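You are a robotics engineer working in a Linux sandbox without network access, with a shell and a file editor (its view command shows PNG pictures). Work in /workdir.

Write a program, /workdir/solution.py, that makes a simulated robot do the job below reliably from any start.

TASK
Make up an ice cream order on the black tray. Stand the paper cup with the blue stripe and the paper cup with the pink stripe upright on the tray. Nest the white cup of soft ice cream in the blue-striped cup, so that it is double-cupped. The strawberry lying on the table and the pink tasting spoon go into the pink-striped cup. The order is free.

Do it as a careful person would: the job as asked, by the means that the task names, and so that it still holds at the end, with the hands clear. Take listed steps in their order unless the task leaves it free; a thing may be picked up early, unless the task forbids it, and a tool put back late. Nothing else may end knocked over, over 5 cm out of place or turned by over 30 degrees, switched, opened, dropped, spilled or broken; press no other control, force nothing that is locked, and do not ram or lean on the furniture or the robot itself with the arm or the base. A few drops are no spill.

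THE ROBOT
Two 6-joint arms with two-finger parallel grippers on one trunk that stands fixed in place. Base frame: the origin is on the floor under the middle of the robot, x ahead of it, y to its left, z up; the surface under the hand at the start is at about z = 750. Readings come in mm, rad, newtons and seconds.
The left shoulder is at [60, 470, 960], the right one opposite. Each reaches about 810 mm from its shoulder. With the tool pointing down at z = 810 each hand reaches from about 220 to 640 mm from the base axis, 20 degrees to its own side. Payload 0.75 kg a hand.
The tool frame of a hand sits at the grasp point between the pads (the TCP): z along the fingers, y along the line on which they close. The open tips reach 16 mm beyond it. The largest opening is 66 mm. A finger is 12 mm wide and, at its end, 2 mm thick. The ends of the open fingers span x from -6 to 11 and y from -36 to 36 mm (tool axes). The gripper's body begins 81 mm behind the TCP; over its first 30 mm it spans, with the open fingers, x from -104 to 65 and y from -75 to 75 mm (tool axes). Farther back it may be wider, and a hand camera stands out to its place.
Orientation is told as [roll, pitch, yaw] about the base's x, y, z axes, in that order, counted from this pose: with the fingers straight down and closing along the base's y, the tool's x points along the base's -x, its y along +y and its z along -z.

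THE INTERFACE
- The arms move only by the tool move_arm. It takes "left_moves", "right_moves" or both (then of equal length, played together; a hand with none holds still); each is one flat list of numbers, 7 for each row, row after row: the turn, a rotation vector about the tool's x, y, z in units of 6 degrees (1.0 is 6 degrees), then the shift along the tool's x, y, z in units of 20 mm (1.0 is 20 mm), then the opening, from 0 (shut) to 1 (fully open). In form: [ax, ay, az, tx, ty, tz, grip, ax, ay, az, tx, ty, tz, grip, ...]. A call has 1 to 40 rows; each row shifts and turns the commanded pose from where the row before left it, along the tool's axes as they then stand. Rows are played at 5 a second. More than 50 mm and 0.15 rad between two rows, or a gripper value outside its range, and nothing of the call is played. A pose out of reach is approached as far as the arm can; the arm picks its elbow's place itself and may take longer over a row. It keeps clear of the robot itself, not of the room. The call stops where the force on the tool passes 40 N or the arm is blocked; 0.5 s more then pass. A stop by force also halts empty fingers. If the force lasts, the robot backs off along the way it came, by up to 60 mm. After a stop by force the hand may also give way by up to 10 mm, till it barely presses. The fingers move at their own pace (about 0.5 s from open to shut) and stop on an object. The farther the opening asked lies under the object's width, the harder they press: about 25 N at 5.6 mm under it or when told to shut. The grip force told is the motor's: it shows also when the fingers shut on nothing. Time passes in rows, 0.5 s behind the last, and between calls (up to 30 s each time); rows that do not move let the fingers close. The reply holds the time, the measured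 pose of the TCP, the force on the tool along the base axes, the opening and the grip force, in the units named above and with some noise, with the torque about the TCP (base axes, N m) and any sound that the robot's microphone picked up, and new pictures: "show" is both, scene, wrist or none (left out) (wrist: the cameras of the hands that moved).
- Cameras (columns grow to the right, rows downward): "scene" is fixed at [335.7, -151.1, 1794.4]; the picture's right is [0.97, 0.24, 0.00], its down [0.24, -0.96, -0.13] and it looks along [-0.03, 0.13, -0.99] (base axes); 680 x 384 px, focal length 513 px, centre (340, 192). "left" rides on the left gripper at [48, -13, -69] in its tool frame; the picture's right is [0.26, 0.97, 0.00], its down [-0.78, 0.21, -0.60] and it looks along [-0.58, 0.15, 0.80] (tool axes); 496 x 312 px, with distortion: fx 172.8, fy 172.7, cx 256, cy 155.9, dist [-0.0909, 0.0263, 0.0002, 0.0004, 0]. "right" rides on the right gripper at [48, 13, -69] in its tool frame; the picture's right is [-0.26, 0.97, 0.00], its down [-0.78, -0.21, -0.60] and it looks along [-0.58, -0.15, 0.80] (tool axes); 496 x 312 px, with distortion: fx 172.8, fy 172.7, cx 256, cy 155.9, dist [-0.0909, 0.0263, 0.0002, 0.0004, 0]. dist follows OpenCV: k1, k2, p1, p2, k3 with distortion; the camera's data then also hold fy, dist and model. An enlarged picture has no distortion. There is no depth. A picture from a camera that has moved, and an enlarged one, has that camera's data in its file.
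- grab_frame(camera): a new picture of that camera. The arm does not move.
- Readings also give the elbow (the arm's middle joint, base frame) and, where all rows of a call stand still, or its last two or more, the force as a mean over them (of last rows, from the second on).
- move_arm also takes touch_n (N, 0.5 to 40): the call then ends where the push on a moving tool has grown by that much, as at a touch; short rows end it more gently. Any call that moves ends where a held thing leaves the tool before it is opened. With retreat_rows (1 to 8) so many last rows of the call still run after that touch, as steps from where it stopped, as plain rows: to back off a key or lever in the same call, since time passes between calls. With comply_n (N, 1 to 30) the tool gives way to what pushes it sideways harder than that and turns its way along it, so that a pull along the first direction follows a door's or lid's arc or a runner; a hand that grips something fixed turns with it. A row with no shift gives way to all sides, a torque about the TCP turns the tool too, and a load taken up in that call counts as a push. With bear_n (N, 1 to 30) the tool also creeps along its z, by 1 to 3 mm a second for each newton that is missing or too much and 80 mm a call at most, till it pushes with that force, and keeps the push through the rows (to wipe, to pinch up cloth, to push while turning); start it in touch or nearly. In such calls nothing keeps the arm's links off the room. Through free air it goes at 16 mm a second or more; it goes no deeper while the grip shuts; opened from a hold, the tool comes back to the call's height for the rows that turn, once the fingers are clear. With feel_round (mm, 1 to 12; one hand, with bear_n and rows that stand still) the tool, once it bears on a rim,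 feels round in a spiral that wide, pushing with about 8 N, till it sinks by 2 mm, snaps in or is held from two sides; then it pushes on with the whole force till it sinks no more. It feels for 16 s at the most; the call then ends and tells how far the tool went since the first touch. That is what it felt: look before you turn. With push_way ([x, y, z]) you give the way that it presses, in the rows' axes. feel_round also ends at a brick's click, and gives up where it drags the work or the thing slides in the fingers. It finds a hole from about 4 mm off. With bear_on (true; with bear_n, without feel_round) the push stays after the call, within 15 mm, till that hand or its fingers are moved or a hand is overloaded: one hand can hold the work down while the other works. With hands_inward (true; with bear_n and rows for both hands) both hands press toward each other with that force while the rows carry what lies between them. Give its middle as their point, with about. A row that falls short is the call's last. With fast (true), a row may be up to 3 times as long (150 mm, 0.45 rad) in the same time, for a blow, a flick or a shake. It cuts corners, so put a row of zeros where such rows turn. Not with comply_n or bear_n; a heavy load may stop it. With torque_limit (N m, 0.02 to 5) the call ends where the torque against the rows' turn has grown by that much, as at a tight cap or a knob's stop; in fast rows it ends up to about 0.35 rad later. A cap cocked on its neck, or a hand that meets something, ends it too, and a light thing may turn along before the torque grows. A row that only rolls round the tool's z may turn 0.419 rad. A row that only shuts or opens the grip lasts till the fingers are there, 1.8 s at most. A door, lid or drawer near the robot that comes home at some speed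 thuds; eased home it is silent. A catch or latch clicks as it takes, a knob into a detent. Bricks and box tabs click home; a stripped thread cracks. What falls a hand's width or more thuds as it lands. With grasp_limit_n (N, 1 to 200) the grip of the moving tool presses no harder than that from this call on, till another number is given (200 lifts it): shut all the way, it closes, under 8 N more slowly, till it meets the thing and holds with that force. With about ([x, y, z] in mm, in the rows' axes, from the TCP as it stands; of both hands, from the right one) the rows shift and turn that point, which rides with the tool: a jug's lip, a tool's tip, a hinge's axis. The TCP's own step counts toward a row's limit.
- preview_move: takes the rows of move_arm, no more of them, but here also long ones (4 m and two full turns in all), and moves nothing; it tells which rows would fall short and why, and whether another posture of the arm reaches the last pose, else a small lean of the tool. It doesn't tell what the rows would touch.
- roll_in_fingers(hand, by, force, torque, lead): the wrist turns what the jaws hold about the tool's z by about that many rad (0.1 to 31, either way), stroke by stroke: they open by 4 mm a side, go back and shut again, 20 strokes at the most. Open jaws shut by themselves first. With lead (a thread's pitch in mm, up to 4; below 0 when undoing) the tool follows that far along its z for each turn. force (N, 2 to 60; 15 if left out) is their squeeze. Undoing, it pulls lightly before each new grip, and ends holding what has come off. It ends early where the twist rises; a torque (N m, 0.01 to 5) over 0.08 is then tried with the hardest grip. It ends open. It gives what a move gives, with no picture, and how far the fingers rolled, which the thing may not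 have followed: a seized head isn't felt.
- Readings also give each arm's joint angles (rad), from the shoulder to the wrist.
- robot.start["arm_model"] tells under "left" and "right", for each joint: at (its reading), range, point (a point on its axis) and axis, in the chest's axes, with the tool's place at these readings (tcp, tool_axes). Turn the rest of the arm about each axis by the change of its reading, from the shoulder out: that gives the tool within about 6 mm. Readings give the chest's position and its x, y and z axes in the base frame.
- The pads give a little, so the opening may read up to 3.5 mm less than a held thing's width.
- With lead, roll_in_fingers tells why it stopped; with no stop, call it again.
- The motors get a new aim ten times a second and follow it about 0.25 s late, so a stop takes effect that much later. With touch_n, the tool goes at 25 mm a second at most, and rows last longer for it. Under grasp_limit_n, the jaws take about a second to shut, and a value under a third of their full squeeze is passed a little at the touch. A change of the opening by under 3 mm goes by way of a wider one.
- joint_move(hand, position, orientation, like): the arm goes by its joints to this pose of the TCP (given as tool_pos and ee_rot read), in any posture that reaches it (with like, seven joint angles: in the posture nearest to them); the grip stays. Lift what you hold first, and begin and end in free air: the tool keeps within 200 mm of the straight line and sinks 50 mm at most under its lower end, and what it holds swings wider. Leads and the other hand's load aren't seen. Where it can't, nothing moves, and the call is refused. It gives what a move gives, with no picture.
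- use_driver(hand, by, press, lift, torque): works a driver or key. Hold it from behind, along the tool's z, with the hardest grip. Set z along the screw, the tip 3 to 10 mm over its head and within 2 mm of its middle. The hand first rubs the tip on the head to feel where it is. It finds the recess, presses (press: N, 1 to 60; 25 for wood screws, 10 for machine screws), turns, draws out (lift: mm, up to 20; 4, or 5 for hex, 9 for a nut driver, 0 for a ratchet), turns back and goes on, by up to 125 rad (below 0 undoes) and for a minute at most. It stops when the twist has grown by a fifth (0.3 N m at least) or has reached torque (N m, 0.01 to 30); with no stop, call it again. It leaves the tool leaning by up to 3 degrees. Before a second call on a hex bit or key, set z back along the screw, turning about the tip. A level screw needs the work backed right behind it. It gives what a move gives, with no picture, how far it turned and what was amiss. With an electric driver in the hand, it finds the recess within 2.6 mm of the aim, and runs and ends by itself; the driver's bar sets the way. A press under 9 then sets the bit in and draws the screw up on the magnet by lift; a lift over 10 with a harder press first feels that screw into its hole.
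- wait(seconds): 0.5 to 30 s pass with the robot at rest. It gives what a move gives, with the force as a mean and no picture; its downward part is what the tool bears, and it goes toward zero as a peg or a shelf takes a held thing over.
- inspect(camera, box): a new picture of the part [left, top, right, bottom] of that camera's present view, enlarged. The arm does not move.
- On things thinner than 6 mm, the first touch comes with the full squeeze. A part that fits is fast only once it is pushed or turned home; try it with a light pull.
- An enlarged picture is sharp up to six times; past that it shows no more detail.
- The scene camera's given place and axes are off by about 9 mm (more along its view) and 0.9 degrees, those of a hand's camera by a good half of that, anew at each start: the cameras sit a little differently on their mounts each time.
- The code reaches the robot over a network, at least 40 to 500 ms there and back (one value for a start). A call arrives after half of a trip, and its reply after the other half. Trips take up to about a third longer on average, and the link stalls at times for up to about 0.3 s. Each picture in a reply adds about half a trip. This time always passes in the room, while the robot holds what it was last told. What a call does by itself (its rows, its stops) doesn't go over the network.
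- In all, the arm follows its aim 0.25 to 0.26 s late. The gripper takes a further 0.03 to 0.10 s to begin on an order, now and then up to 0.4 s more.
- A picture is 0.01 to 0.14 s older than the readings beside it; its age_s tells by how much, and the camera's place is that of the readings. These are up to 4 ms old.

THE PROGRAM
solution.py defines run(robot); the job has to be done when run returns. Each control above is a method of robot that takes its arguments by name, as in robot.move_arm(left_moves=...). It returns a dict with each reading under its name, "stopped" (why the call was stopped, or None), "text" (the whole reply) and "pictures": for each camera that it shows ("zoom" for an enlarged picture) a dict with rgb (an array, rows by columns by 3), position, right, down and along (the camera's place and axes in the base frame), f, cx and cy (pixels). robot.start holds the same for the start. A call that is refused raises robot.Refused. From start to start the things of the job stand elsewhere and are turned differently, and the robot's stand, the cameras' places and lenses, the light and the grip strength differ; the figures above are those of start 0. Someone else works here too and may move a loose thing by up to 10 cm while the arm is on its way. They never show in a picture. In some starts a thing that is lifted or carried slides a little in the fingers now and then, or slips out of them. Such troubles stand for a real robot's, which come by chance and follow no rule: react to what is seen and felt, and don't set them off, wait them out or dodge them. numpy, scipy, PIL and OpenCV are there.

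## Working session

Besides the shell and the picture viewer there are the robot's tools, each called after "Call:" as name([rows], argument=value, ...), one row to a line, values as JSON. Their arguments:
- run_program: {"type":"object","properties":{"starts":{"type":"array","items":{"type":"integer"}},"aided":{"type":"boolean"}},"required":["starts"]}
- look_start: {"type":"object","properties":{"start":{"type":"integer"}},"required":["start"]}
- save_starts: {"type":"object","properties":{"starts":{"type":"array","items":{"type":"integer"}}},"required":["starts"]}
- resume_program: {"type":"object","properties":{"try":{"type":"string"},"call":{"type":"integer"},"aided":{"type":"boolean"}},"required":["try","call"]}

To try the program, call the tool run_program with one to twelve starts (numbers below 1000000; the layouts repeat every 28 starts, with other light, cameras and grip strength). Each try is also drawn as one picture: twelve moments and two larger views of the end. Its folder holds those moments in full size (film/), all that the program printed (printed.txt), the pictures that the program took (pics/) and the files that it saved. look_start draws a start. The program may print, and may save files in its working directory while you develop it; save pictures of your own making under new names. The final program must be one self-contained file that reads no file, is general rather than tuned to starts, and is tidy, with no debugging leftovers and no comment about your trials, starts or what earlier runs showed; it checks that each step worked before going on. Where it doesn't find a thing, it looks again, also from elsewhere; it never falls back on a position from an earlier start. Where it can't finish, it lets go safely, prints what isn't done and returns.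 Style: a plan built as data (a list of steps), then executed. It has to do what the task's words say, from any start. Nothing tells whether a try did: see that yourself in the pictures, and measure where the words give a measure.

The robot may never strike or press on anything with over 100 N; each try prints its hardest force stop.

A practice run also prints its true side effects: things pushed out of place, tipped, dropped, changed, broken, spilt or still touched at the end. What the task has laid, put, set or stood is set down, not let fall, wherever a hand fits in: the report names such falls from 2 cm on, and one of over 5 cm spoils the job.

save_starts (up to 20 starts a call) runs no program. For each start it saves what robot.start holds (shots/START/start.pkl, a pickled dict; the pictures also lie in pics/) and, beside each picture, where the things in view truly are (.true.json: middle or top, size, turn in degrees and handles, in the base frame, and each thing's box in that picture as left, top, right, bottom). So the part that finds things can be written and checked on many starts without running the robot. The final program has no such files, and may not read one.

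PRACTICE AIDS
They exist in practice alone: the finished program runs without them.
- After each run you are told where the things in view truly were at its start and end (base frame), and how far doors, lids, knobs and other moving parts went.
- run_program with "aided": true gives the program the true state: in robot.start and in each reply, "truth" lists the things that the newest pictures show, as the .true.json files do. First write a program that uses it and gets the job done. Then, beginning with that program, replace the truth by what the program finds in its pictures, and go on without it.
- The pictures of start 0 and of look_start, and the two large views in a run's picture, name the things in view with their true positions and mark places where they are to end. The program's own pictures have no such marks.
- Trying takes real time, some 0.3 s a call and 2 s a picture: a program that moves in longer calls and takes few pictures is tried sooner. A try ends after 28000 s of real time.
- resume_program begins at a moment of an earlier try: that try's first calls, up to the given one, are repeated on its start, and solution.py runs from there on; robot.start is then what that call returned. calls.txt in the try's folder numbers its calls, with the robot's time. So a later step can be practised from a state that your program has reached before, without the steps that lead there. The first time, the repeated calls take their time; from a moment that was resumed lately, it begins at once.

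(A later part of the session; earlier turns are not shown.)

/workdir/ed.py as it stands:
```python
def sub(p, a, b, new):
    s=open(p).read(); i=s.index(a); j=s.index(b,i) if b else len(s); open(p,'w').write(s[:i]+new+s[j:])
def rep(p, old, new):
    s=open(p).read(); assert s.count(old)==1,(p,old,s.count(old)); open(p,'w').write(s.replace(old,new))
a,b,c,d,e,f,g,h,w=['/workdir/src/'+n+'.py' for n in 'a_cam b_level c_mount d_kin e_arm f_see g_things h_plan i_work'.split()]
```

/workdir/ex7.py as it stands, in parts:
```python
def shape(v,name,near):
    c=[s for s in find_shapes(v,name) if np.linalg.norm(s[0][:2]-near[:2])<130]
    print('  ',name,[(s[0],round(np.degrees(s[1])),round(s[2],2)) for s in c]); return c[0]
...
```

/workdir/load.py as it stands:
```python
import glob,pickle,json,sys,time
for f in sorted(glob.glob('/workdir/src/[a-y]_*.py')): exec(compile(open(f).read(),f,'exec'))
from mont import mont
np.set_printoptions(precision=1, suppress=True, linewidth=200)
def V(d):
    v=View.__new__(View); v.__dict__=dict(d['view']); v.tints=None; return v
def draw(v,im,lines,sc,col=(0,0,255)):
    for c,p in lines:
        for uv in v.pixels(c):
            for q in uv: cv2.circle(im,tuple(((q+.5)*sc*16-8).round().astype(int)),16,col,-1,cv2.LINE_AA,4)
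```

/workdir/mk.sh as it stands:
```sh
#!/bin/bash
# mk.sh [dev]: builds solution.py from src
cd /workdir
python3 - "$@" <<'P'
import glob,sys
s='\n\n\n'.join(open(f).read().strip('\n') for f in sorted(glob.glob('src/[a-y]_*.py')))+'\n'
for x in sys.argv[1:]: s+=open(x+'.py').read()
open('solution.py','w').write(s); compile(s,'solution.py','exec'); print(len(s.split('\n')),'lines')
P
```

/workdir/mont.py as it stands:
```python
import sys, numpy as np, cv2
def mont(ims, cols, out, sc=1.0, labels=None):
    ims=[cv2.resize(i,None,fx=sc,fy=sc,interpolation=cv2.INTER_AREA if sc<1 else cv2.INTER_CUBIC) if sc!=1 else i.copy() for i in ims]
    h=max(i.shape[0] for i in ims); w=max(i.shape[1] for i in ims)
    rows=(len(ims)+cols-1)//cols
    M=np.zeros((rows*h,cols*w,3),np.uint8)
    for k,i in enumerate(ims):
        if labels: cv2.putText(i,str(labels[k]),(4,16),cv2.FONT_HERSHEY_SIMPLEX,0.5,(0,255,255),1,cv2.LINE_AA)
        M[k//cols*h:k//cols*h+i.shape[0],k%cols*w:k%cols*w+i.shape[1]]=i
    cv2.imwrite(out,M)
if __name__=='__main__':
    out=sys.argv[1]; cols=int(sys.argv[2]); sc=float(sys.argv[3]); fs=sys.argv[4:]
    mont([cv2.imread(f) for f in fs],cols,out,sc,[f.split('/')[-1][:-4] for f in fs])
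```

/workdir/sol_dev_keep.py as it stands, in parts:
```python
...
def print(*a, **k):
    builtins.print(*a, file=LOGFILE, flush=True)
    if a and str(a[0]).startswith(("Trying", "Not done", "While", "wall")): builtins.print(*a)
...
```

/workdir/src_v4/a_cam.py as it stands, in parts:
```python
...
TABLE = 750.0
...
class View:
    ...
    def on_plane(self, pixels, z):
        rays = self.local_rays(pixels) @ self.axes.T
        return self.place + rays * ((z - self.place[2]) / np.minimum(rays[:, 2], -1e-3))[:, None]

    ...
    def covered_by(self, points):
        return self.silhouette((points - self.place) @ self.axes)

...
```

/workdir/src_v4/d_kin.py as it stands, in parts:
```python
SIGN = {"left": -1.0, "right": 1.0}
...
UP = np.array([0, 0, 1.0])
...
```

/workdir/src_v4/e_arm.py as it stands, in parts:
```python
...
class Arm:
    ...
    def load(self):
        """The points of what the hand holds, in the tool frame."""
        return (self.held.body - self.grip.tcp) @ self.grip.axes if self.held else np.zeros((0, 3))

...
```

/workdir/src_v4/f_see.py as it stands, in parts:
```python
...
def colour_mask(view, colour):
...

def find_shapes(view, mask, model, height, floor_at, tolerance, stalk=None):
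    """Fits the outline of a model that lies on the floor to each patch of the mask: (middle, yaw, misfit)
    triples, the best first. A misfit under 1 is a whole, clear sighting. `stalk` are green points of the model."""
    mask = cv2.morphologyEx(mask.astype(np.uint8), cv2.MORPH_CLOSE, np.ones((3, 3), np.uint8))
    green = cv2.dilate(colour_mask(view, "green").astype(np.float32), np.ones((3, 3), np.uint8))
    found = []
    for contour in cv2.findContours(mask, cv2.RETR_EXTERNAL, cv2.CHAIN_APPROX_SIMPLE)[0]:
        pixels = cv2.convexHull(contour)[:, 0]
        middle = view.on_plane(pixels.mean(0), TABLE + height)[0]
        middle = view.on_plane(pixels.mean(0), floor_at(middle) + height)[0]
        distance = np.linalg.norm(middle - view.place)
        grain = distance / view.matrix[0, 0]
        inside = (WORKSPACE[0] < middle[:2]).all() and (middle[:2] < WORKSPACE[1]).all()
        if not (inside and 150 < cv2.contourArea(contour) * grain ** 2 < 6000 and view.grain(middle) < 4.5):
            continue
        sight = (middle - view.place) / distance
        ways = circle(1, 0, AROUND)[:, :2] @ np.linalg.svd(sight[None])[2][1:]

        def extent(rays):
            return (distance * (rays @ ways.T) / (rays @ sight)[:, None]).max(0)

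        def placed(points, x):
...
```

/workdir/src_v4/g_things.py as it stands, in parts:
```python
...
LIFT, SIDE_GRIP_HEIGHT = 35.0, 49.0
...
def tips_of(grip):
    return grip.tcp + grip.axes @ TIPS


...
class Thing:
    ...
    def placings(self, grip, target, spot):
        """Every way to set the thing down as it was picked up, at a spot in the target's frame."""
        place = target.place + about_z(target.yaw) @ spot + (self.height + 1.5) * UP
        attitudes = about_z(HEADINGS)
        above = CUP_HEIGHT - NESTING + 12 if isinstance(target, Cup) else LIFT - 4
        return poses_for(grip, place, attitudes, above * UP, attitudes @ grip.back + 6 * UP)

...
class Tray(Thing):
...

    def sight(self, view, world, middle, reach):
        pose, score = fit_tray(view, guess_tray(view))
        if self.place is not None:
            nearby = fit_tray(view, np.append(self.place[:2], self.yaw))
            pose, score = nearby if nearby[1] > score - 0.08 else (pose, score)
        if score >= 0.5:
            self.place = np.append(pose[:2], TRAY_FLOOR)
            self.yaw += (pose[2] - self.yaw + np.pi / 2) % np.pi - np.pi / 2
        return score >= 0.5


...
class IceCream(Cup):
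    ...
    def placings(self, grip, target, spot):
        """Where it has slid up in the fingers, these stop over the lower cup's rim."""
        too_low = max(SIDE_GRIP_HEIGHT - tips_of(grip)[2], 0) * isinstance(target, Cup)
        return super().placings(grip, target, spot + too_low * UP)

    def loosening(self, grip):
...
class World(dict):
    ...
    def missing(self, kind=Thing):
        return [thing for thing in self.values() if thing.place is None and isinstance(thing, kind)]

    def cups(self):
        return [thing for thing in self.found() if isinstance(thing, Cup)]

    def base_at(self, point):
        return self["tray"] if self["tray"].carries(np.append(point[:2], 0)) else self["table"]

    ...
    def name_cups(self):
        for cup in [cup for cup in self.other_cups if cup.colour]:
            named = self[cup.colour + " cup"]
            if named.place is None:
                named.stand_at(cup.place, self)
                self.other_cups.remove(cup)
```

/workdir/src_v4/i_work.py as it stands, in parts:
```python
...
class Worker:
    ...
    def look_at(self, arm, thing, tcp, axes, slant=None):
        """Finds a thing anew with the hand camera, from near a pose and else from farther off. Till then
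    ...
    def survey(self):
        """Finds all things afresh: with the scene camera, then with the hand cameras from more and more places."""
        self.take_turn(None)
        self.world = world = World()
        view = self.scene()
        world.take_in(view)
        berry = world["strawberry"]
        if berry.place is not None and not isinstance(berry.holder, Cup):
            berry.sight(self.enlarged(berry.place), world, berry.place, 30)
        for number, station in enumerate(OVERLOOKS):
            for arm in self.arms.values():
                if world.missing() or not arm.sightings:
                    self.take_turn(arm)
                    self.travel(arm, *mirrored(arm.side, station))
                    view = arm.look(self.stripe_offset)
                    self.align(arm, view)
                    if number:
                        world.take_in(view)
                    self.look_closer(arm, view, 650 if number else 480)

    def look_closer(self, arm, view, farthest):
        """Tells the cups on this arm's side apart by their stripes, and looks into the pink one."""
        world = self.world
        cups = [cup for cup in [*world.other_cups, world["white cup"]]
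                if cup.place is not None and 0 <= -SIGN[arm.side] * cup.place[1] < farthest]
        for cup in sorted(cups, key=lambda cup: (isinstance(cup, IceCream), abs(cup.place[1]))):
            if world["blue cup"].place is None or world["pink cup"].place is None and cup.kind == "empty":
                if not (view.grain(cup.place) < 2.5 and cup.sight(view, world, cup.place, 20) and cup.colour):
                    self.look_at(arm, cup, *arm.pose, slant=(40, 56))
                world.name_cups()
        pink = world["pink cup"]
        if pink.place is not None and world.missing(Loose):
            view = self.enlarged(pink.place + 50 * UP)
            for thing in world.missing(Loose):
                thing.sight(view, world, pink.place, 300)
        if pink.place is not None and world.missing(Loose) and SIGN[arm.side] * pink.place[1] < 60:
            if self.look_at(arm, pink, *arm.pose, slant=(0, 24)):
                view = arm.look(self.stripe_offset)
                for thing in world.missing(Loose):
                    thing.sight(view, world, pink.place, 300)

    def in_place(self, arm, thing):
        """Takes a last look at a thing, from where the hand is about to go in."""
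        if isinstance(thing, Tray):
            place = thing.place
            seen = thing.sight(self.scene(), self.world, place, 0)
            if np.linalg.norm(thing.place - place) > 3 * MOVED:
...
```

```bash
cd /workdir; python3 - <<'P'
from ed import *
sub(f,'def find_shapes(','        middle = view.on_plane(pixels.mean(0), TABLE + height)[0]','''def patches(mask):
    """The pixels of each patch of a mask, and of each group of patches that only narrow gaps part."""
    found = {}
    for gap in (2, 7):
        labels = ndimage.label(cv2.dilate(mask.astype(np.uint8), np.ones((gap, gap), np.uint8)), np.ones((3, 3)))[0] * mask
        for label, (rows, cols) in ndimage.value_indices(labels, ignore_value=0).items():
            found[rows[0], cols[0], len(rows)] = np.column_stack([cols, rows])
    return found.values()


def find_shapes(view, mask, model, height, floor_at, tolerance, stalk=None):
    """Fits the outline of a model that lies on the floor to each patch of the mask: (middle, yaw, misfit)
    triples, the best first. A misfit under 1 is a whole, clear sighting. `stalk` are green points of the model."""
    green = cv2.dilate(colour_mask(view, "green").astype(np.float32), np.ones((3, 3), np.uint8))
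    found = []
    for patch in patches(mask):
        pixels = cv2.convexHull(patch.astype(np.int32))[:, 0]
''')
rep(f,'150 < cv2.contourArea(contour) * grain ** 2 < 6000','170 < len(patch) * grain ** 2 < 6000')
rep(f,'for label, (rows, cols) in ndimage.value_indices(labels, ignore_value=0).items():','for rows, cols in ndimage.value_indices(labels, ignore_value=0).values():')
P
python3 -c "import scipy,cv2,numpy;print(scipy.__version__,cv2.__version__,numpy.__version__)"; time python3 spt.py
```

```text
1.16.1 4.12.0 2.3.5
tasting spoon scene 87 found 75 pct [0.31, 1.89, 3.78] false 0
     020_start150 17 c58 scene 2.51 []
     020_start152 24 c74 scene 2.0 []
     020_start154 21 c62 scene 1.5 []
     023_start152 24 c68 scene 1.96 []
     024_start188 17 c54 scene 1.84 []
     024_start191 20 c57 scene 9 []
     025_start199 19 c60 scene 9 []
     025_start200 21 c68 scene 3.92 []
     025_start203 20 c62 scene 3.67 []
     025_start206 17 c57 scene 3.29 []
     025_start208 25 c74 scene 1.21 []
     035_start240 21 c62 scene 2.17 []
tasting spoon hand 41 found 34 pct [0.21, 1.94, 7.9] false 0
     013_start112 3 c8 left 1.0 []
     024_start168 3 c8 left 9 []
     024_start186 5 c13 right 3.48 []
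     024_start188 5 c13 right 1.94 []
     024_start189 4 c11 right 9 []
     025_start199 4 c11 right 1.06 []
     035_start240 4 c11 right 3.05 []
strawberry scene 90 found 90 pct [0.35, 0.46, 0.57] false 0
strawberry hand 82 found 76 pct [0.4, 0.69, 9.0] false 0
     012_start5 2 c6 left 9 []
     012_start5 3 c8 left 9 []
     024_start173 2 c6 left 9 []
     024_start173 3 c8 left 9 []
     025_start205 3 c8 left 1.59 []
     035_start241 5 c10 left 1.02 []
real	0m40.145s
user	0m38.851s
sys	0m1.635s
```

```bash
cd /workdir; cat > spv.py <<'P'
from load import *
S=pickle.load(open('spset.pkl','rb'))
names=['020_start150 17','020_start152 24','020_start154 21','024_start188 17','024_start191 20','025_start199 19','025_start200 21','025_start203 20','025_start206 17','035_start240 21','013_start112 3','024_start168 3','024_start186 5','024_start188 5','024_start189 4','025_start199 4','035_start240 4']
ims=[]
for o in S:
    if ' '.join(o['name'].split()[:2]) in names:
        v=V(o); t=min([t for t in o['truth'] if t['name']=='tasting spoon'],key=lambda t:t['centre'][0]); c=v.pixels(np.array(t['centre'],float)).astype(int)
        m=colour_mask(v,'pink'); im=v.rgb[...,::-1].copy(); im[v.usable==0]//=2
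        pad=lambda a:np.pad(a,((50,50),(50,50),(0,0)))[c[1]:c[1]+100,c[0]:c[0]+100]
        ims.append(np.vstack([pad(im),pad(np.dstack([m*255]*3).astype(np.uint8))]))
ims+=[0*ims[0]]*(18-len(ims))
cv2.imwrite('t.png',cv2.resize(np.vstack([np.hstack(ims[:9]),np.hstack(ims[9:])]),None,fx=1.7,fy=1.7))
P
python3 spv.py
```

```text
(no output)
```

View /workdir/t.png

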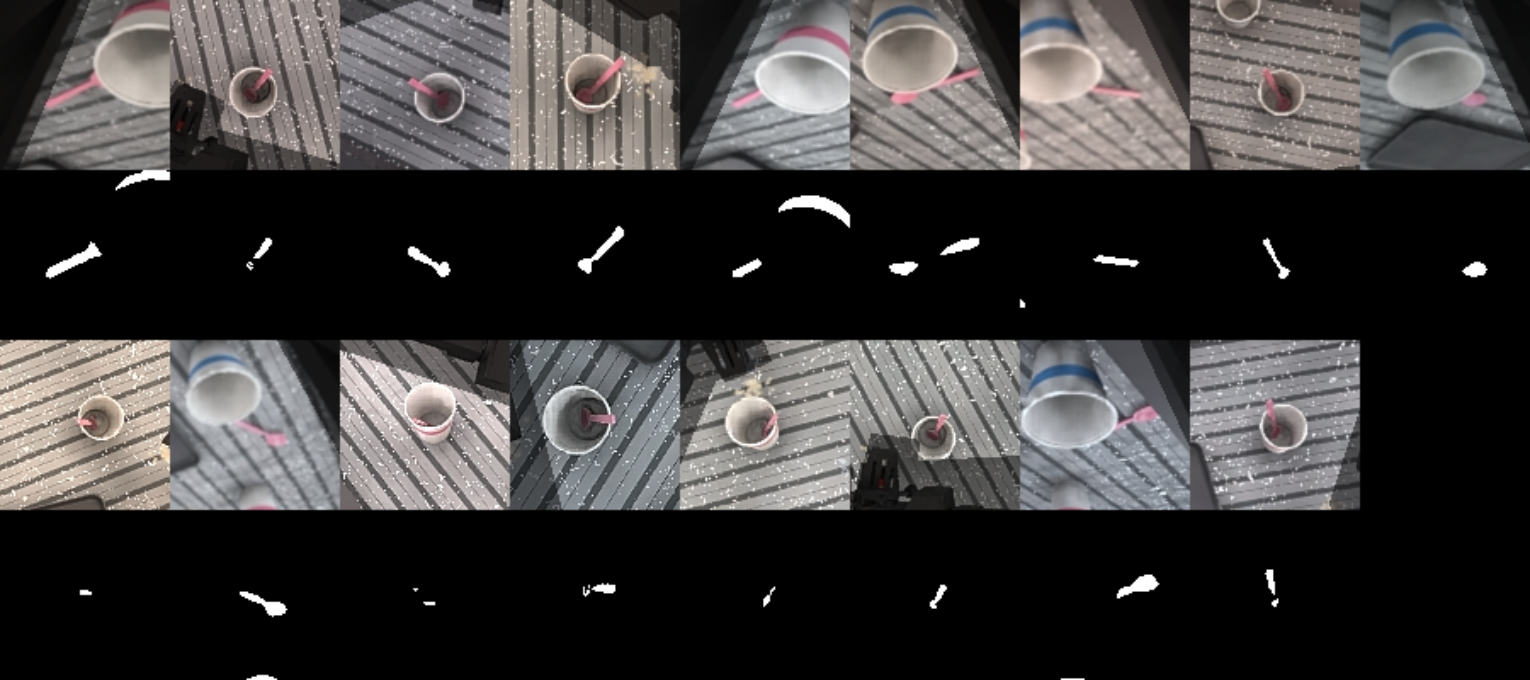

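View /workdir/start0/pics/000_scene.png

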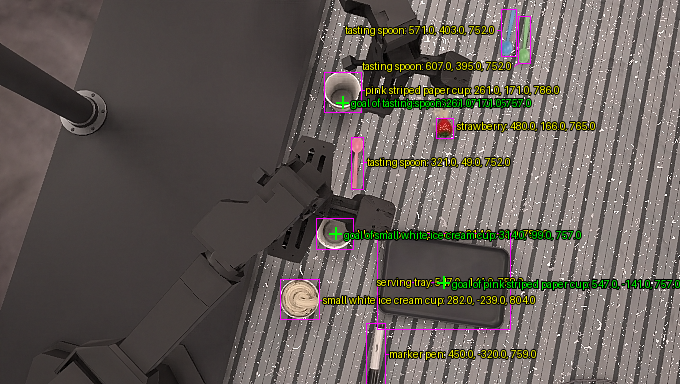

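```bash
cd /workdir; python3 - <<'P'
import json,glob
for n in range(28):
    T=json.load(open(glob.glob(f'shots/{n}/**/*scene*.true.json',recursive=True)[0]))
    T=T if isinstance(T,list) else T.get('things',T)
    if n==0: print([t['name'] for t in T])
    d={}
    for t in T:
        if t['name'] in('blue striped paper cup','pink striped paper cup','small white ice cream cup','strawberry','serving tray') or t['name']=='tasting spoon': d.setdefault(t['name'].split()[0][:5],[]).append([int(x) for x in t['centre'][:2]])
    print(n,d)
P
```

```text
['blue striped paper cup', 'serving tray', 'small white ice cream cup', 'pink striped paper cup', 'strawberry', 'tasting spoon', 'tasting spoon', 'marker pen', 'tasting spoon']
0 {'blue': [[314, -99]], 'servi': [[547, -141]], 'small': [[282, -239]], 'pink': [[261, 171]], 'straw': [[480, 166]], 'tasti': [[321, 49], [571, 403], [607, 395]]}
1 {'blue': [[300, -61]], 'servi': [[594, -58]], 'small': [[351, -241]], 'pink': [[416, 267]], 'straw': [[684, 205]], 'tasti': [[411, 159]]}
2 {'blue': [[277, 23]], 'servi': [[544, 45]], 'small': [[373, -123]], 'pink': [[477, 257]], 'straw': [[676, 197]], 'tasti': [[278, 189]]}
3 {'blue': [[269, -112]], 'servi': [[440, -80]], 'small': [[236, -359]], 'pink': [[341, 196]], 'straw': [[579, -6]], 'tasti': [[272, 35]]}
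4 {'blue': [[224, -154]], 'servi': [[440, -80]], 'small': [[237, -297]], 'pink': [[399, 130]], 'straw': [[611, 49]], 'tasti': [[245, -27]]}
5 {'blue': [[290, -112]], 'servi': [[497, -92]], 'small': [[351, -297]], 'pink': [[420, 245]], 'straw': [[509, 219]], 'tasti': [[321, 75], [571, 403], [607, 395]]}
6 {'blue': [[299, 8]], 'servi': [[490, 70]], 'small': [[368, -241]], 'pink': [[411, 369]], 'straw': [[609, 142]], 'tasti': [[275, 138]]}
7 {'blue': [[273, -148]], 'servi': [[626, -100]], 'small': [[384, -116]], 'pink': [[495, 199]], 'straw': [[663, 150]], 'tasti': [[351, 2]]}
8 {'blue': [[301, -52]], 'servi': [[553, -74]], 'small': [[295, -249]], 'pink': [[433, 252]], 'straw': [[570, 162]], 'tasti': [[305, 83]]}
9 {'blue': [[327, -87]], 'servi': [[637, -80]], 'small': [[307, -251]], 'pink': [[521, 209]], 'straw': [[631, 189]], 'tasti': [[297, 43], [671, 403]]}
10 {'blue': [[275, -132]], 'servi': [[547, -98]], 'small': [[361, -348]], 'pink': [[409, 208]], 'straw': [[532, 225]], 'tasti': [[308, 12]]}
11 {'blue': [[266, -76]], 'servi': [[526, -23]], 'small': [[397, -220]], 'pink': [[537, 237]], 'straw': [[646, 112]], 'tasti': [[262, 92]]}
12 {'blue': [[229, -146]], 'servi': [[472, -69]], 'small': [[393, -311]], 'pink': [[311, 147]], 'straw': [[532, 109]], 'tasti': [[265, -45]]}
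13 {'blue': [[246, -141]], 'servi': [[526, -87]], 'small': [[312, -272]], 'pink': [[373, 159]], 'straw': [[493, 235]], 'tasti': [[287, 104], [571, 403], [607, 395]]}
14 {'blue': [[359, 33]], 'servi': [[559, -21]], 'small': [[305, -209]], 'pink': [[441, 214]], 'straw': [[660, 223]], 'tasti': [[240, 46]]}
15 {'blue': [[290, -203]], 'servi': [[615, -126]], 'small': [[440, -367]], 'pink': [[497, 72]], 'straw': [[676, 202]], 'tasti': [[302, 119]]}
16 {'blue': [[238, -40]], 'servi': [[498, 0]], 'small': [[327, -262]], 'pink': [[384, 194]], 'straw': [[677, 219]], 'tasti': [[246, 86]]}
17 {'blue': [[267, -94]], 'servi': [[596, -36]], 'small': [[381, -78]], 'pink': [[378, 265]], 'straw': [[577, 183]], 'tasti': [[279, 30]]}
18 {'blue': [[262, -158]], 'servi': [[542, -90]], 'small': [[269, -284]], 'pink': [[456, 175]], 'straw': [[596, 146]], 'tasti': [[302, -45]]}
19 {'blue': [[271, -243]], 'servi': [[516, -155]], 'small': [[328, -355]], 'pink': [[441, 95]], 'straw': [[653, -137]], 'tasti': [[294, -45], [621, 253]]}
20 {'blue': [[240, -22]], 'servi': [[588, -58]], 'small': [[290, -248]], 'pink': [[378, 73]], 'straw': [[579, 207]], 'tasti': [[259, 127]]}
21 {'blue': [[267, -168]], 'servi': [[473, 42]], 'small': [[304, -275]], 'pink': [[328, 184]], 'straw': [[582, 252]], 'tasti': [[349, -69]]}
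22 {'blue': [[418, 136]], 'servi': [[613, 86]], 'small': [[419, -88]], 'pink': [[402, 335]], 'straw': [[685, 242]], 'tasti': [[271, 47]]}
23 {'blue': [[326, 74]], 'servi': [[650, 130]], 'small': [[352, -144]], 'pink': [[478, 300]], 'straw': [[617, 401]], 'tasti': [[261, 256]]}
24 {'blue': [[223, -211]], 'servi': [[440, -80]], 'small': [[234, -329]], 'pink': [[367, 259]], 'straw': [[504, 203]], 'tasti': [[207, 0]]}
25 {'blue': [[283, -72]], 'servi': [[557, -33]], 'small': [[338, -249]], 'pink': [[471, 292]], 'straw': [[588, 160]], 'tasti': [[342, 215]]}
26 {'blue': [[337, -53]], 'servi': [[611, -50]], 'small': [[299, -246]], 'pink': [[428, 241]], 'straw': [[659, 173]], 'tasti': [[287, 114]]}
27 {'blue': [[257, -31]], 'servi': [[544, -24]], 'small': [[267, -207]], 'pink': [[414, 248]], 'straw': [[541, 115]], 'tasti': [[309, 185]]}
```

```bash
cd /workdir; python3 - <<'P'
from ed import *
rep(g,'''    def sight(self, view, world, middle, reach):
        mask = colour_mask(view, self.colour)
        for cup in world.cups():
            mask &= ~view.covered_by(cup.place + cup.body * [1.08, 1.08, 1])
        for place, yaw, misfit in find_shapes(view, mask, self.body, self.height, world.floor_at, self.tolerance, self.stalk):
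''','''    def shapes_in(self, view, world):
        mask = colour_mask(view, self.colour)
        for cup in world.cups():
            mask &= ~view.covered_by(cup.place + cup.body * [1.08, 1.08, 1])
        return find_shapes(view, mask, self.body, self.height, world.floor_at, self.tolerance, self.stalk)

    def sight(self, view, world, middle, reach):
        for place, yaw, misfit in self.shapes_in(view, world):
''')
rep(g,'''        """Where it has slid up in the fingers, these stop over the lower cup's rim."""
        too_low = max(SIDE_GRIP_HEIGHT - tips_of(grip)[2], 0) * isinstance(target, Cup)
        return super().placings(grip, target, spot + too_low * UP)
''','''        """The fingers stop just over the lower cup's rim, also where this one has slid up in them."""
        above = (2 + max(SIDE_GRIP_HEIGHT - tips_of(grip)[2], 0)) * isinstance(target, Cup)
        return super().placings(grip, target, spot + above * UP)
''')
rep(w,'''                    self.look_closer(arm, view, 650 if number else 480)

    def look_closer(self, arm, view, farthest):
        """Tells the cups on this arm's side apart by their stripes, and looks into the pink one."""
''','''                    self.tell_cups_apart(arm, view, 650 if number else 480)
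                    self.look_into_pink_cup(arm)
                    self.follow_traces(arm, view if number else self.overview)

    def tell_cups_apart(self, arm, view, farthest):
        """Looks at the stripes of the cups on this arm's side."""
''')
rep(w,'''                world.name_cups()
        pink = world["pink cup"]
''','''                world.name_cups()

    def look_into_pink_cup(self, arm):
        world, pink = self.world, self.world["pink cup"]
''')
rep(w,'''                    thing.sight(view, world, pink.place, 300)

    def in_place(''','''                    thing.sight(view, world, pink.place, 300)

    def follow_traces(self, arm, view):
        """Looks from above wherever a picture shows the colour of a missing thing, but not its whole shape."""
        for thing in self.world.missing(Loose):
            for place, yaw, _ in thing.shapes_in(view, self.world)[:2]:
                if thing.place is None and SIGN[arm.side] * place[1] < 60:
                    thing.place, thing.yaw, thing.holder = place, yaw, self.world.base_at(place)
                    if not self.look_at(arm, thing, *arm.pose, slant=(0, 24)):
                        thing.place = thing.holder = None

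    def in_place(''')
P
./mk.sh dev; sed -n 1,60p mock3.py; grep -h "white cup -> blue" -A40 runs/035_start23[3-5]/log.txt | grep "fingers 66\|holds" | cut -c1-200 | head -20
```

```text
1866 lines
from mock import *
for i in map(int,sys.argv[1:]):
    w=true_world(layout(i)); r=Rb(i); arms={s:Arm(r,s) for s in SIGN}
    t=time.time(); plan=build_plan(w,arms,jobs_left(w)); t=time.time()-t; out=[]
    for st in plan:
        c=best_pick(w,arms[st.side],st); cup=w['pink cup']; x=''
        if st.thing=='pink cup':
            x=f" t{np.degrees(np.arccos(-c.grip.axes[2,2])):.0f}"
            if cup.spoon_yaw is not None:
                tip=c.pose.tcp+c.pose.axes@TIPS-cup.place; x+=f" h{abs((np.degrees(np.arctan2(tip[1],tip[0])-cup.spoon_yaw))%360-180):.0f}"
        out.append(f"{st.side[0]}:{st.thing[:3]}{'>tbl' if st.target=='table' else ''} {c.cost:.1f}"+x); w=cheapest(w,arms,[st])[2]
    print(i,f'{t:.0f}s',jobs_left(w) or '',' | '.join(out),flush=True)
    c148 fingers 66: opening 65.7 squeeze 0.0 tcp [ 526.1 -102.4  928.7] tilt 28 stretch 517
  [48 c160] holds white cup: True s0.34 d[3.  0.1 1. ] r[-0. -2.] refit [0. 0. 0.] turn 0 op 61.9 sq 10.9 tcp [ 301.  -235.1  844.5] model-true [-5.   6.7 -0.1] tilt 0 vs 1
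  [51 c167] holds white cup: True s0.60 d[2.6 0.3 0.4] r[0. 0.] refit [0. 0. 0.] turn 0 op 61.9 sq 11.1 tcp [540.8 -71.3 894.8] model-true [-7.   3.7  0.1] tilt 1 vs 1
    c175 fingers 66: opening 66.3 squeeze 0.1 tcp [542.3 -70.9 842.3] tilt 55 stretch 486
    c148 fingers 66: opening 65.4 squeeze 0.0 tcp [420.4 -62.8 876.8] tilt 9 stretch 533
  [44 c158] holds white cup: True s0.51 d[0.2 0.  0.8] r[0. 1.] refit [0. 0. 0.] turn 0 op 62.2 sq 11.5 tcp [ 362.4 -364.1  842.8] model-true [-2.4 -5.3  0.3] tilt 1 vs 1
  [47 c164] holds white cup: True s0.47 d[0.4 0.1 1. ] r[ 0. -0.] refit [0. 0. 0.] turn 0 op 62.2 sq 11.6 tcp [467.1 -89.4 897.9] model-true [-2.  -5.1  0.3] tilt 0 vs 1
    c171 fingers 66: opening 65.9 squeeze 0.1 tcp [468.6 -88.3 842.4] tilt 56 stretch 442
    c127 fingers 66: opening 66.1 squeeze 0.0 tcp [ 454.3 -121.5  903.5] tilt 16 stretch 495
  [42 c136] holds white cup: True s0.37 d[ 0.4 -0.6  0.9] r[ 0. -0.] refit [0. 0. 0.] turn 0 op 62.7 sq 10.7 tcp [ 405.3 -227.2  843.6] model-true [0.6 0.1 1. ] tilt 0 vs 0
  [45 c142] holds white cup: True s0.51 d[ 0.7 -0.7  1.6] r[-1. -2.] refit [0. 0. 0.] turn 0 op 62.7 sq 10.2 tcp [ 530.8 -104.9  898.3] model-true [1.7 0.9 1.8] tilt 0 vs 0
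  [48 c148] holds white cup: True s0.59 d[ 0.8 -0.9  0.4] r[-1.  0.] refit [0. 0. 0.] turn 0 op 62.7 sq 10.1 tcp [ 522.7 -111.6  898.8] model-true [0.6 0.2 0.2] tilt 0 vs 0
    c157 fingers 66: opening 66.0 squeeze 0.1 tcp [ 525.5 -110.6  842.4] tilt 55 stretch 447
```

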